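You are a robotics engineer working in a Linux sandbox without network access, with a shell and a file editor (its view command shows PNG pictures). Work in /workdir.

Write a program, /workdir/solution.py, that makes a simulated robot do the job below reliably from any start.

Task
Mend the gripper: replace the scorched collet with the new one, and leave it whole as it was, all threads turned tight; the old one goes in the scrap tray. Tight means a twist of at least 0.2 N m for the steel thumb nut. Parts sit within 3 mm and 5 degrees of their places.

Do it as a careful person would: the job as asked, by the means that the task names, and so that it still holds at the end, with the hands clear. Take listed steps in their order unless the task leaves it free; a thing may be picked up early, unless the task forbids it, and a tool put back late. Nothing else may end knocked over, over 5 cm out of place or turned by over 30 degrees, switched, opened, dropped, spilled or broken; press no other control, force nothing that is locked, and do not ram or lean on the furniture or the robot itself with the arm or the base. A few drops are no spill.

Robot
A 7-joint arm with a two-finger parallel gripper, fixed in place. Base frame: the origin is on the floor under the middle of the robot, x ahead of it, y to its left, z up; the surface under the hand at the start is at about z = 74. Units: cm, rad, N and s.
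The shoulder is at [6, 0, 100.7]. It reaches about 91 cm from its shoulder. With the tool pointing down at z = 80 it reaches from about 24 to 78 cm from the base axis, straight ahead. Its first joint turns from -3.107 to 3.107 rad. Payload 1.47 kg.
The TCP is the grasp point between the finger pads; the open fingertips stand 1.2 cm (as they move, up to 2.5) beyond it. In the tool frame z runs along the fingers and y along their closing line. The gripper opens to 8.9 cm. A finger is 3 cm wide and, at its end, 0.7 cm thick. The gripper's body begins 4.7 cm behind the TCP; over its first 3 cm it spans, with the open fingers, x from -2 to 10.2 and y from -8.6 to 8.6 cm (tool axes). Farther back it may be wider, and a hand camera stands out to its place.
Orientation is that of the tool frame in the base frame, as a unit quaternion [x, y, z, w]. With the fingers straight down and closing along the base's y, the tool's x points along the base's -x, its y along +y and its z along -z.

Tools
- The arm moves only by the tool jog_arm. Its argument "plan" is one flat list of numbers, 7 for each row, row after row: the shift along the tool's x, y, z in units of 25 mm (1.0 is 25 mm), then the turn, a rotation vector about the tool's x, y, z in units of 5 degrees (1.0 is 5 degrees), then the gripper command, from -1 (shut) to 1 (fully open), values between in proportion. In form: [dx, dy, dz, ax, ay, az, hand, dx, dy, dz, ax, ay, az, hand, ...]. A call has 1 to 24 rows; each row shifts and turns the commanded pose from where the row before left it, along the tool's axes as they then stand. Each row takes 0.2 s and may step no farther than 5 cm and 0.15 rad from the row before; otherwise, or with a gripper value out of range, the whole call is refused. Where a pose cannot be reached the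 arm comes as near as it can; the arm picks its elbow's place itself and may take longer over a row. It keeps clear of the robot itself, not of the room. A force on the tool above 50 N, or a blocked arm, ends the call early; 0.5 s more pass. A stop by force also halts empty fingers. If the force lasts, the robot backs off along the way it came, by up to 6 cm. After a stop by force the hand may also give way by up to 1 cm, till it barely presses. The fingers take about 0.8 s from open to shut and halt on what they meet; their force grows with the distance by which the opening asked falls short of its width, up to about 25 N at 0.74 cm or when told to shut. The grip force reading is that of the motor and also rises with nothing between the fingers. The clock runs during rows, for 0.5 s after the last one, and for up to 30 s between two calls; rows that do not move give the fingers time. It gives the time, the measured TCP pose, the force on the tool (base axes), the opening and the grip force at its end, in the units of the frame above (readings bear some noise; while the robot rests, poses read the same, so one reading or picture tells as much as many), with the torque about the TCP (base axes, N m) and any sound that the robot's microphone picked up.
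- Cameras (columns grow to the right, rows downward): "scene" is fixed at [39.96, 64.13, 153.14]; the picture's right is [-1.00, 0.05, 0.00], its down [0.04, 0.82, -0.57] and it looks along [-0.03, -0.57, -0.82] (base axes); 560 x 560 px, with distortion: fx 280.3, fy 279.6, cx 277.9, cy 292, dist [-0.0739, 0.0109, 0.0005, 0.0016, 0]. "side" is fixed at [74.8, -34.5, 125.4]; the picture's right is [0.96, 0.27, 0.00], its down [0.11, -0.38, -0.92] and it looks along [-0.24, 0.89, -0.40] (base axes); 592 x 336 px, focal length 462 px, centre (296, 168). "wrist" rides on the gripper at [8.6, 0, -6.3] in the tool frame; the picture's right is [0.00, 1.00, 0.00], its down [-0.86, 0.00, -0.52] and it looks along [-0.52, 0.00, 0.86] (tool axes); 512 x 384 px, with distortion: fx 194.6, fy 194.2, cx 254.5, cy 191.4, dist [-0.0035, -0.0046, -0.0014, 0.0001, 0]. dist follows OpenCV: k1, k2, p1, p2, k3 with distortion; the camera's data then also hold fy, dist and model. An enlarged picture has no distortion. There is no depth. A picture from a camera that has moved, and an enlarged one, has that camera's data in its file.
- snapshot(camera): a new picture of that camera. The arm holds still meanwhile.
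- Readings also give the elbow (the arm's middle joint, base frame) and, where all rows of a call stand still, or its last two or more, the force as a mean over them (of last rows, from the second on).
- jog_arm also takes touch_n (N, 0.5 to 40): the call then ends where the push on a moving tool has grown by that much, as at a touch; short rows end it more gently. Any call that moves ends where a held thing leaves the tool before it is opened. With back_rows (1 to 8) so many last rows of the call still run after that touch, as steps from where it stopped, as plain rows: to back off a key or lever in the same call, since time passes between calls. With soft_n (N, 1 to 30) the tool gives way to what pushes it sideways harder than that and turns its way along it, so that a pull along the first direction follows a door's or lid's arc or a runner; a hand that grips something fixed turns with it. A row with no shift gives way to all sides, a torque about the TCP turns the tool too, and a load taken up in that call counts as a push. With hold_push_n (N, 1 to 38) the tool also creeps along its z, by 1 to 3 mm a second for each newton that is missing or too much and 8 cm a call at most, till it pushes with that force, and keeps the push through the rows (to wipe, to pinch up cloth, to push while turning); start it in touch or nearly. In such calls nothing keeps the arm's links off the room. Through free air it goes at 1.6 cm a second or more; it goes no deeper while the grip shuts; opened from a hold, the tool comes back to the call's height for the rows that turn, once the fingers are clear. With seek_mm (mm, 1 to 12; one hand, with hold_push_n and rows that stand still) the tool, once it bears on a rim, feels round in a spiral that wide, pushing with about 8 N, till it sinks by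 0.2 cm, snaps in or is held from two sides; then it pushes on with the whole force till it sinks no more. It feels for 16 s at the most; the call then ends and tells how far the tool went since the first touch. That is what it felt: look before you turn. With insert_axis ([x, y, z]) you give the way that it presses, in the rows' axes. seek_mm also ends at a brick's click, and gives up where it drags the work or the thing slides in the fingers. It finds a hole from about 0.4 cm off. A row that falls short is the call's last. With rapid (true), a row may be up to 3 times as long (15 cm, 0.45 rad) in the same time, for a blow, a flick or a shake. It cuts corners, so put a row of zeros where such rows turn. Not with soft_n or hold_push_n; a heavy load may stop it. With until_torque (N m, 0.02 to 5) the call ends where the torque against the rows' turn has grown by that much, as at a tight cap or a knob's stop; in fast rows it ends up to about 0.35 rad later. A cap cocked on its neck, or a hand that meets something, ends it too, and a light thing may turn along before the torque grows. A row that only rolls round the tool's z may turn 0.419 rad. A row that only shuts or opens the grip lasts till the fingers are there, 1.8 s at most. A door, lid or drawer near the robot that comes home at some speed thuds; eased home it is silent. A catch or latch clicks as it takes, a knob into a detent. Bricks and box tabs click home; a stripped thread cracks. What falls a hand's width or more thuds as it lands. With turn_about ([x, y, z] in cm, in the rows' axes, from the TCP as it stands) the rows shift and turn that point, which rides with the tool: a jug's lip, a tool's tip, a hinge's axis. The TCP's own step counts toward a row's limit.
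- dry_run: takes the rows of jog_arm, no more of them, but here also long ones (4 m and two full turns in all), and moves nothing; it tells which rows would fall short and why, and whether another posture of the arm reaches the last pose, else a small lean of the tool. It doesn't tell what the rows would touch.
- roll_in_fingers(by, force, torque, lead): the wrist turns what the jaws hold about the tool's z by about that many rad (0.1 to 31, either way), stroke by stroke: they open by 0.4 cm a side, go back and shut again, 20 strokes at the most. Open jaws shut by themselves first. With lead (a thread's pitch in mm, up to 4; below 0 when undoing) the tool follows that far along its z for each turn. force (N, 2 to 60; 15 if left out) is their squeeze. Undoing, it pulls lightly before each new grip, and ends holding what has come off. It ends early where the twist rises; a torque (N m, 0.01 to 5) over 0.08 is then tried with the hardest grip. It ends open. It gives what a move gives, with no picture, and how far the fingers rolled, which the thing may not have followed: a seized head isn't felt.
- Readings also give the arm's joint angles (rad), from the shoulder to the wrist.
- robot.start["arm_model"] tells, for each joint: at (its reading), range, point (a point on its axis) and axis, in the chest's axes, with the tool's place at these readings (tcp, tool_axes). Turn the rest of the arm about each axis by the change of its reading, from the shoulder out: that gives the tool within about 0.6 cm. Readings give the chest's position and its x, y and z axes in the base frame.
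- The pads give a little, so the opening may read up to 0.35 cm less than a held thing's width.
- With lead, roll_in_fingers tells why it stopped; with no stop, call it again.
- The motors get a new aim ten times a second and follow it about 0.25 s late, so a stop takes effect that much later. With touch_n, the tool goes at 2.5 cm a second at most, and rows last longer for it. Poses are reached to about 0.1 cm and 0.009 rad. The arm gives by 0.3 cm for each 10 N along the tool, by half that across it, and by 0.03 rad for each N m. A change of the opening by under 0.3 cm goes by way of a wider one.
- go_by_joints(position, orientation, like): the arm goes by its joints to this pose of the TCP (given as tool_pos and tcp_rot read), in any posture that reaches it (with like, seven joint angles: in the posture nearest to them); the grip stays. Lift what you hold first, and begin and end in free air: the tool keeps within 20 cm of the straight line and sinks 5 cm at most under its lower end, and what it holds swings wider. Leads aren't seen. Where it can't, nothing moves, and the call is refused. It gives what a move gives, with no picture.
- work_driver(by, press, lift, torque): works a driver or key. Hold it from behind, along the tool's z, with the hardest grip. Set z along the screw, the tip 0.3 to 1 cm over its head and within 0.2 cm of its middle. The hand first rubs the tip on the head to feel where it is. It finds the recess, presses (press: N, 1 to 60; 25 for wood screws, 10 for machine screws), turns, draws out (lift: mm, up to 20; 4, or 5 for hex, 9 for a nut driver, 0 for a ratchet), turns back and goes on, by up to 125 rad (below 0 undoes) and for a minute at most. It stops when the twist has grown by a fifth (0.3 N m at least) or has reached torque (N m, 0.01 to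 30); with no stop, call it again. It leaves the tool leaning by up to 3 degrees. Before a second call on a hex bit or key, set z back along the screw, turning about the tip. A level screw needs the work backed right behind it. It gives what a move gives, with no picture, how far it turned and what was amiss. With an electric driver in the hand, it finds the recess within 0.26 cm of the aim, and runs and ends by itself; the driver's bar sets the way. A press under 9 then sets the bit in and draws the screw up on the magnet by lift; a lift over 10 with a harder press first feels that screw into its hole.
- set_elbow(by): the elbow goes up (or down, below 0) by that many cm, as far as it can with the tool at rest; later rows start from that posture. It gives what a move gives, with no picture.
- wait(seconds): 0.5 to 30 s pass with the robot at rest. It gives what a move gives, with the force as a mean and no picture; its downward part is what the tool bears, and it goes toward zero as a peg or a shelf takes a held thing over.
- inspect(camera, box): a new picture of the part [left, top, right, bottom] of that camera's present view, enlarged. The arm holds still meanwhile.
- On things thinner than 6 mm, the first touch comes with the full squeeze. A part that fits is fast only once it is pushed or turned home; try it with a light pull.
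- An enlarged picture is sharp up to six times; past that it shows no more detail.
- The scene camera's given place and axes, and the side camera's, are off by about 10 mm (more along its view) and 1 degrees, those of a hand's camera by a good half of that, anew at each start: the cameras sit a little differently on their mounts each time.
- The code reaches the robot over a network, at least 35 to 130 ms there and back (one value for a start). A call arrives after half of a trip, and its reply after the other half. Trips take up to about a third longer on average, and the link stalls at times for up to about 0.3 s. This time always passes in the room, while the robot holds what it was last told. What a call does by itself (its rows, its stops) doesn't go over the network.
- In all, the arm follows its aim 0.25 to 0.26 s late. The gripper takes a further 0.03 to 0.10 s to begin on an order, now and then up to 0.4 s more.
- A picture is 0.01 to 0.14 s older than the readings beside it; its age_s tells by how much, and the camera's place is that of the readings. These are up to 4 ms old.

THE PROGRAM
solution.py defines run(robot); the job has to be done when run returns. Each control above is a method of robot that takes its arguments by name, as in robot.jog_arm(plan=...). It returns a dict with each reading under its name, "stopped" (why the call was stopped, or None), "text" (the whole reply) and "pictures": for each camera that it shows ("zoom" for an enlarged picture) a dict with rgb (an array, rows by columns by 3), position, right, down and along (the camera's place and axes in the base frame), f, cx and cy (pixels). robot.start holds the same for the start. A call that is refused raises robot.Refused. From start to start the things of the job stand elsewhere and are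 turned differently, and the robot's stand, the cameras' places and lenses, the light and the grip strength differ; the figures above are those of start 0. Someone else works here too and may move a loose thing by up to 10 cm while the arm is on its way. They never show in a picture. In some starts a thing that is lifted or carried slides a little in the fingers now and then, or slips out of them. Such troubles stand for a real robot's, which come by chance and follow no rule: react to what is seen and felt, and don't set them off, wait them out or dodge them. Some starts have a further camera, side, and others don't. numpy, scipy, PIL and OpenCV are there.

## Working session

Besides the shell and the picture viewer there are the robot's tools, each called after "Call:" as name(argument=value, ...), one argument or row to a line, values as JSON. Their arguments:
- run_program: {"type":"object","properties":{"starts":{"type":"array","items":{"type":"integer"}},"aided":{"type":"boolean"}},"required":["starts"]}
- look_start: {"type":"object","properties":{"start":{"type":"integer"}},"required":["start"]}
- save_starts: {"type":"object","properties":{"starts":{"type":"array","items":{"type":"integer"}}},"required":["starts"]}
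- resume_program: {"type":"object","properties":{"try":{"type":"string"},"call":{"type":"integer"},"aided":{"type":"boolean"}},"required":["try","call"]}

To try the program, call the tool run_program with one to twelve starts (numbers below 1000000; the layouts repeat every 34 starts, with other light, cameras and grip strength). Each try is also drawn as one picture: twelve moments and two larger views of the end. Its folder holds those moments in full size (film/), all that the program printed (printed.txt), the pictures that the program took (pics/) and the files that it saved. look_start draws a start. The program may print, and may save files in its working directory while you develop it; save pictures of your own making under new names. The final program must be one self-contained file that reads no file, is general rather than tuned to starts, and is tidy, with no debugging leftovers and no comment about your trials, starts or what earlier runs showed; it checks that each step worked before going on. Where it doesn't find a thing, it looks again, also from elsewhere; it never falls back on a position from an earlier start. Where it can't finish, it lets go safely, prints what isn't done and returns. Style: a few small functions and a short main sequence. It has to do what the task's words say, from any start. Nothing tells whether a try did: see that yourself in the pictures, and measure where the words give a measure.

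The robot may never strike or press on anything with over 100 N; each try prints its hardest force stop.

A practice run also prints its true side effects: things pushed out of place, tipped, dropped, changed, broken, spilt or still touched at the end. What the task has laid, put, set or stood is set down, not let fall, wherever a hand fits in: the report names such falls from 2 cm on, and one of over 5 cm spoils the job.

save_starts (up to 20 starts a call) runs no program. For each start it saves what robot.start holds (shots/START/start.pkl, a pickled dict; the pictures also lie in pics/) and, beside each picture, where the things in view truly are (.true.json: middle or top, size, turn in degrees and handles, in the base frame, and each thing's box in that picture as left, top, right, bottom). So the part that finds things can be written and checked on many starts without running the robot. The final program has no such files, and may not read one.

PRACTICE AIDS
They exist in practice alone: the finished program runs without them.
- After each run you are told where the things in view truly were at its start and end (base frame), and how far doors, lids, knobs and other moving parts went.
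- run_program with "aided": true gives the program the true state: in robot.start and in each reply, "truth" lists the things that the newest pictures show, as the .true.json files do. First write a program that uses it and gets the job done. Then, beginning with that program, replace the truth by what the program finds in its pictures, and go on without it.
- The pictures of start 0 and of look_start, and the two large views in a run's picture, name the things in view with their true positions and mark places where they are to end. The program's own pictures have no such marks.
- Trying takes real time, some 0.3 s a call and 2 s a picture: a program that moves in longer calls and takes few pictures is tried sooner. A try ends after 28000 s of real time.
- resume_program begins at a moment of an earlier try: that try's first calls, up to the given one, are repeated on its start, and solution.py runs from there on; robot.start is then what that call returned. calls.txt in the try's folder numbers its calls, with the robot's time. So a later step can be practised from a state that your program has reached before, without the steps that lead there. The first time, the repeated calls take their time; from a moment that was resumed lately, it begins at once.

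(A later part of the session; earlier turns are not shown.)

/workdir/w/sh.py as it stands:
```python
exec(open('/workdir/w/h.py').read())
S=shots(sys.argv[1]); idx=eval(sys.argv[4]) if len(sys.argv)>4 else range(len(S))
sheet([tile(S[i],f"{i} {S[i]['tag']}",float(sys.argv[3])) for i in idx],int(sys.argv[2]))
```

```bash
cd /workdir && sed -n '/RUN_DOWN/,$p' runs/016_start2/log.txt | cut -c1-150 | head -22; echo; sed -n '/UNSCREW 239/,/RECOVER/p' runs/016_start9/log.txt | cut -c1-170 | tail -32; grep -A4 "shot 34" runs/016_start9/log.txt | cut -c1-200; python3 w/sh.py 016_start9 4 0.9 "[18,21,22,24,25,33,34,35]"
```

```text
 RUN_DOWN 805.5
     . 809.2 [57.73 34.8  86.93][-103.4   -0.     0.4] F [0.1, -4.8, 5.4] Tz 0.05 w 2.7 28.2 q3 -0.284 q7 2.292 ez 121.44 
     . 810.9 [57.73 34.8  86.93][-103.4   -0.     0.4] F [0.0, 0.7, 0.0] Tz 0.02 w 4.17 0.0 q3 -0.284 q7 2.293 ez 121.51 
     . 814.0 [57.52 34.97 86.55][171.2   0.   -0. ] F [1.0, -0.8, 0.3] Tz -0.02 w 4.17 0.1 q3 0.588 q7 -2.157 ez 120.38 
     . 815.4 [57.56 34.9  86.57][171.4   0.    0.1] F [-0.2, -1.3, 0.5] Tz 0.01 w 2.68 28.3 q3 0.588 q7 -2.162 ez 120.38 
     . 819.0 [57.72 34.69 86.5 ][-104.3   -0.1    0.2] F [0.4, -2.7, 1.3] Tz 0.04 w 2.68 28.0 q3 -0.276 q7 2.307 ez 121.34 
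     . 820.2 [57.64 34.97 86.4 ][-103.9   -0.1    0.2] F [-0.5, -0.1, -0.7] Tz -0.01 w 4.05 0.0 q3 -0.271 q7 2.304 ez 121.25 
     . 823.4 [57.58 34.95 86.41][172.1  -0.1   0.4] F [0.1, -0.5, 0.2] Tz 0.03 w 4.08 0.1 q3 0.6 q7 -2.166 ez 120.35 
     . 824.6 [57.54 34.91 86.41][172.   -0.2   0.4] F [-1.2, -2.5, 0.4] Tz 0.01 w 2.65 28.1 q3 0.599 q7 -2.166 ez 119.99 
     . 828.2 [57.73 34.66 86.34][-103.6   -0.2    0.1] F [-0.9, -6.0, 2.9] Tz 0.03 w 2.65 28.2 q3 -0.264 q7 2.299 ez 121.26 
     . 829.8 [57.73 34.67 86.35][-103.8   -0.2    0.1] F [0.4, 0.0, 0.4] Tz -0.01 w 4.01 0.1 q3 -0.264 q7 2.302 ez 121.41 
     . 832.8 [57.62 34.95 86.19][171.9   0.1  -0.1] F [-0.6, -0.1, 1.4] Tz 0.01 w 4.01 0.4 q3 0.607 q7 -2.159 ez 120.12 
     . 834.2 [57.66 34.87 86.31][171.9   0.1  -0. ] F [-0.4, -1.5, 2.0] Tz 0.03 w 2.64 28.1 q3 0.607 q7 -2.159 ez 120.12 
     . 839.0 [57.76 34.77 86.29][-103.1   -0.1    0.2] F [2.2, -2.7, 1.9] Tz 0.08 w 2.6 27.9 q3 -0.258 q7 2.292 ez 121.23 
     . 840.2 [57.62 34.96 86.19][-103.1   -0.2    0.3] F [0.5, -0.1, 0.7] Tz 0.0 w 4.12 0.0 q3 -0.257 q7 2.297 ez 121.4 
     . 843.2 [57.66 34.9  86.19][171.7   0.3  -0. ] F [0.9, -1.0, 2.9] Tz 0.04 w 4.12 0.2 q3 0.611 q7 -2.152 ez 120.03 
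     . 844.6 [57.69 34.9  86.3 ][171.4   0.1   0.1] F [1.7, -1.5, 3.3] Tz -0.02 w 2.62 28.2 q3 0.609 q7 -2.15 ez 120.03 
     . 846.8 [57.77 34.95 86.28][83.4  0.2 -0.2] F [1.6, 0.0, 2.0] Tz -0.09 w 2.62 27.9 q3 0.33 q7 -0.726 ez 121.07 {'stopped': 'stopped in row 6: the
     . 848.0 [57.75 34.96 86.31][83.7  0.2 -0.2] F [-0.7, -0.4, -0.7] Tz 0.0 w 4.11 0.1 q3 0.332 q7 -0.731 ez 121.07 
     . 850.4 [57.77 34.99 86.19][-103.6   -0.1    0.3] F [0.2, 0.1, -0.8] Tz 0.02 w 4.11 0.0 q3 -0.257 q7 2.306 ez 120.94 
     . 851.8 [57.8  35.02 86.31][-103.     0.     0.3] F [1.1, -0.1, 3.2] Tz -0.07 w 2.66 27.7 q3 -0.253 q7 2.297 ez 120.94 
     . 853.6 [57.67 34.79 86.34][34.6 -0.  -0.3] F [-2.3, -2.3, 1.5] Tz -0.02 w 2.66 27.8 q3 0.183 q7 0.066 ez 121.43 

     . 271.7 [57.74 34.88 86.76][-104.    -0.    -0.3] F [-0.3, -0.5, -0.8] Tz 0.02 w 4.12 0.1 q3 0.239 q7 2.496 ez 121.53 
     . 273.0 [57.77 34.84 86.72][-103.4   -0.    -0.3] F [0.2, -0.1, 1.0] Tz 0.0 w 2.58 28.2 q3 0.241 q7 2.487 ez 121.53 
     . 276.0 [57.76 34.86 86.82][171.9  -0.2   0. ] F [2.1, 4.6, -1.4] Tz -0.07 w 2.58 27.8 q3 1.042 q7 -1.988 ez 116.66 
     . 277.5 [57.75 34.86 86.82][171.9  -0.2   0. ] F [2.6, 2.5, -0.1] Tz 0.01 w 2.58 28.0 q3 1.038 q7 -1.986 ez 116.66 {'stopped': "stopped in row 4: the force on the to
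     . 278.4 [57.75 34.86 86.82][171.9  -0.2   0. ] F [2.0, 2.6, -0.1] Tz 0.02 w 2.58 27.4 q3 1.038 q7 -1.986 ez 116.66 
     . 279.6 [57.72 34.78 86.88][171.4  -0.2   0. ] F [0.7, -0.9, -0.3] Tz 0.01 w 4.11 0.1 q3 1.038 q7 -1.979 ez 116.72 
     . 282.8 [57.8  34.67 86.92][-103.9    0.1   -0.2] F [0.2, 0.1, -0.3] Tz 0.02 w 4.11 0.0 q3 0.213 q7 2.482 ez 121.38 
     . 284.1 [57.75 34.7  86.92][-103.8    0.2   -0.3] F [-2.3, 0.3, 1.2] Tz 0.0 w 2.69 27.8 q3 0.215 q7 2.48 ez 121.38 
     . 287.1 [57.72 34.86 86.99][171.5  -0.1   0. ] F [0.4, 3.9, 0.5] Tz -0.02 w 2.61 28.2 q3 1.042 q7 -1.979 ez 116.69 
     . 288.4 [57.72 34.86 86.99][171.7  -0.2  -0.1] F [1.8, 4.0, -0.3] Tz 0.05 w 2.61 28.3 q3 1.042 q7 -1.986 ez 116.69 {'stopped': "stopped in row 4: the force on the to
     . 289.4 [57.72 34.86 86.99][171.7  -0.2  -0.1] F [0.7, 3.5, -0.6] Tz 0.02 w 2.61 27.6 q3 1.042 q7 -1.986 ez 116.77 
     . 291.1 [57.72 34.86 86.99][171.9  -0.2  -0.1] F [-0.3, -0.4, -0.3] Tz -0.02 w 4.11 0.0 q3 1.04 q7 -1.988 ez 116.84 
     . 294.3 [57.73 34.84 87.01][-104.2    0.    -0.4] F [-0.2, 0.6, -0.4] Tz 0.0 w 4.11 0.0 q3 0.19 q7 2.48 ez 121.35 
     . 295.7 [57.79 34.79 87.02][-104.2    0.    -0.4] F [0.8, -0.3, 0.1] Tz -0.02 w 2.71 28.3 q3 0.19 q7 2.478 ez 121.5 
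     . 298.6 [57.81 34.83 87.13][171.3   0.    0.1] F [1.1, 3.4, -0.8] Tz 0.01 w 2.67 28.0 q3 1.019 q7 -1.986 ez 116.81 
     . 300.1 [57.82 34.83 87.13][171.4  -0.1   0. ] F [-0.1, 1.1, -0.1] Tz 0.04 w 2.67 27.7 q3 1.018 q7 -1.991 ez 116.81 {'stopped': "stopped in row 4: the force on the t
     . 301.1 [57.81 34.83 87.13][170.9   0.   -0. ] F [0.9, 2.5, -0.4] Tz -0.02 w 2.67 27.9 q3 1.016 q7 -1.981 ez 117.07 
     . 302.3 [57.74 34.78 87.14][170.9   0.   -0. ] F [0.0, -0.6, -0.1] Tz -0.02 w 4.11 0.0 q3 1.018 q7 -1.981 ez 117.15 
     . 305.4 [57.79 34.75 87.05][-103.6   -0.    -0.3] F [0.1, 0.3, -0.3] Tz -0.01 w 4.11 0.0 q3 0.166 q7 2.461 ez 121.7 
     . 306.8 [57.76 34.78 87.06][-103.6    0.    -0.4] F [-0.2, 0.1, 0.6] Tz 0.01 w 2.68 27.3 q3 0.168 q7 2.459 ez 121.7 
     . 309.8 [57.74 34.89 87.15][171.6  -0.   -0.1] F [0.4, 4.1, -0.4] Tz 0.01 w 2.64 27.9 q3 1.009 q7 -1.997 ez 117.46 
     . 311.3 [57.75 34.89 87.16][171.9  -0.1  -0.1] F [-0.7, 0.8, 0.0] Tz 0.03 w 2.58 28.2 q3 1.005 q7 -2.002 ez 117.47 {'stopped': "stopped in row 5: the force on the to
     . 312.3 [57.75 34.89 87.16][171.9  -0.1  -0.1] F [0.9, 3.5, -0.2] Tz 0.01 w 2.58 27.7 q3 1.005 q7 -2.0 ez 117.43 
     . 313.5 [57.77 34.72 87.15][171.5  -0.2   0.1] F [0.2, 0.1, -0.1] Tz -0.02 w 4.11 0.1 q3 1.004 q7 -2.0 ez 117.43 
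     . 316.6 [57.81 34.62 87.19][-104.3   -0.    -0.2] F [1.1, -0.4, -0.1] Tz 0.04 w 4.11 0.1 q3 0.176 q7 2.475 ez 121.55 
     . 318.0 [57.75 34.72 87.21][-103.8    0.1   -0.1] F [-0.2, -0.4, -0.6] Tz -0.01 w 2.68 27.9 q3 0.178 q7 2.468 ez 121.71 
     . 321.0 [57.74 34.83 87.3 ][171.3  -0.2  -0.1] F [-1.5, 1.2, -0.4] Tz 0.0 w 2.64 28.1 q3 0.986 q7 -2.004 ez 117.65 
     . 323.1 [57.8  34.75 88.15][171.1  -0.1  -0.1] F [0.4, -1.0, -0.1] Tz -0.01 w 2.64 27.9 q3 0.99 q7 -2.007 ez 117.6 
     . 324.7 [57.82 34.74 89.71][171.1  -0.1  -0.1] F [0.2, 0.5, -0.8] Tz 0.02 w 0.0 14.6 q3 1.025 q7 -2.007 ez 118.07 
   FEEL RAISED Missed('the fingers are empty')
 TAKE RAISED Missed('the fingers are empty')
RECOVER 324.7 thumb nut
   shot 34 [196, 112, 317, 203]
   candidates spacer [27.88 42.63 76.03][62.8  0.   0. ] 2.0 0.1 -> ['0.98 [27.88 42.63 76.03]', '0.17 [29.03 41.36 76.03]', '0.11 [29.67 42.83 76.03]'] (0.0s)
     fit   <lambda>   -> [-0.027, 0.073, -0.001, 0.0, 0.0, 0.0] 0.48 (0.0s)
     fit   <lambda>   -> [-0.002, 0.056, -0.0, 0.0, 0.0, 0.0] 0.22 (0.0s)
  recognise spacer [27.88 42.63 76.03][62.8  0.   0. ] -> None truth [] (0.0s)
```

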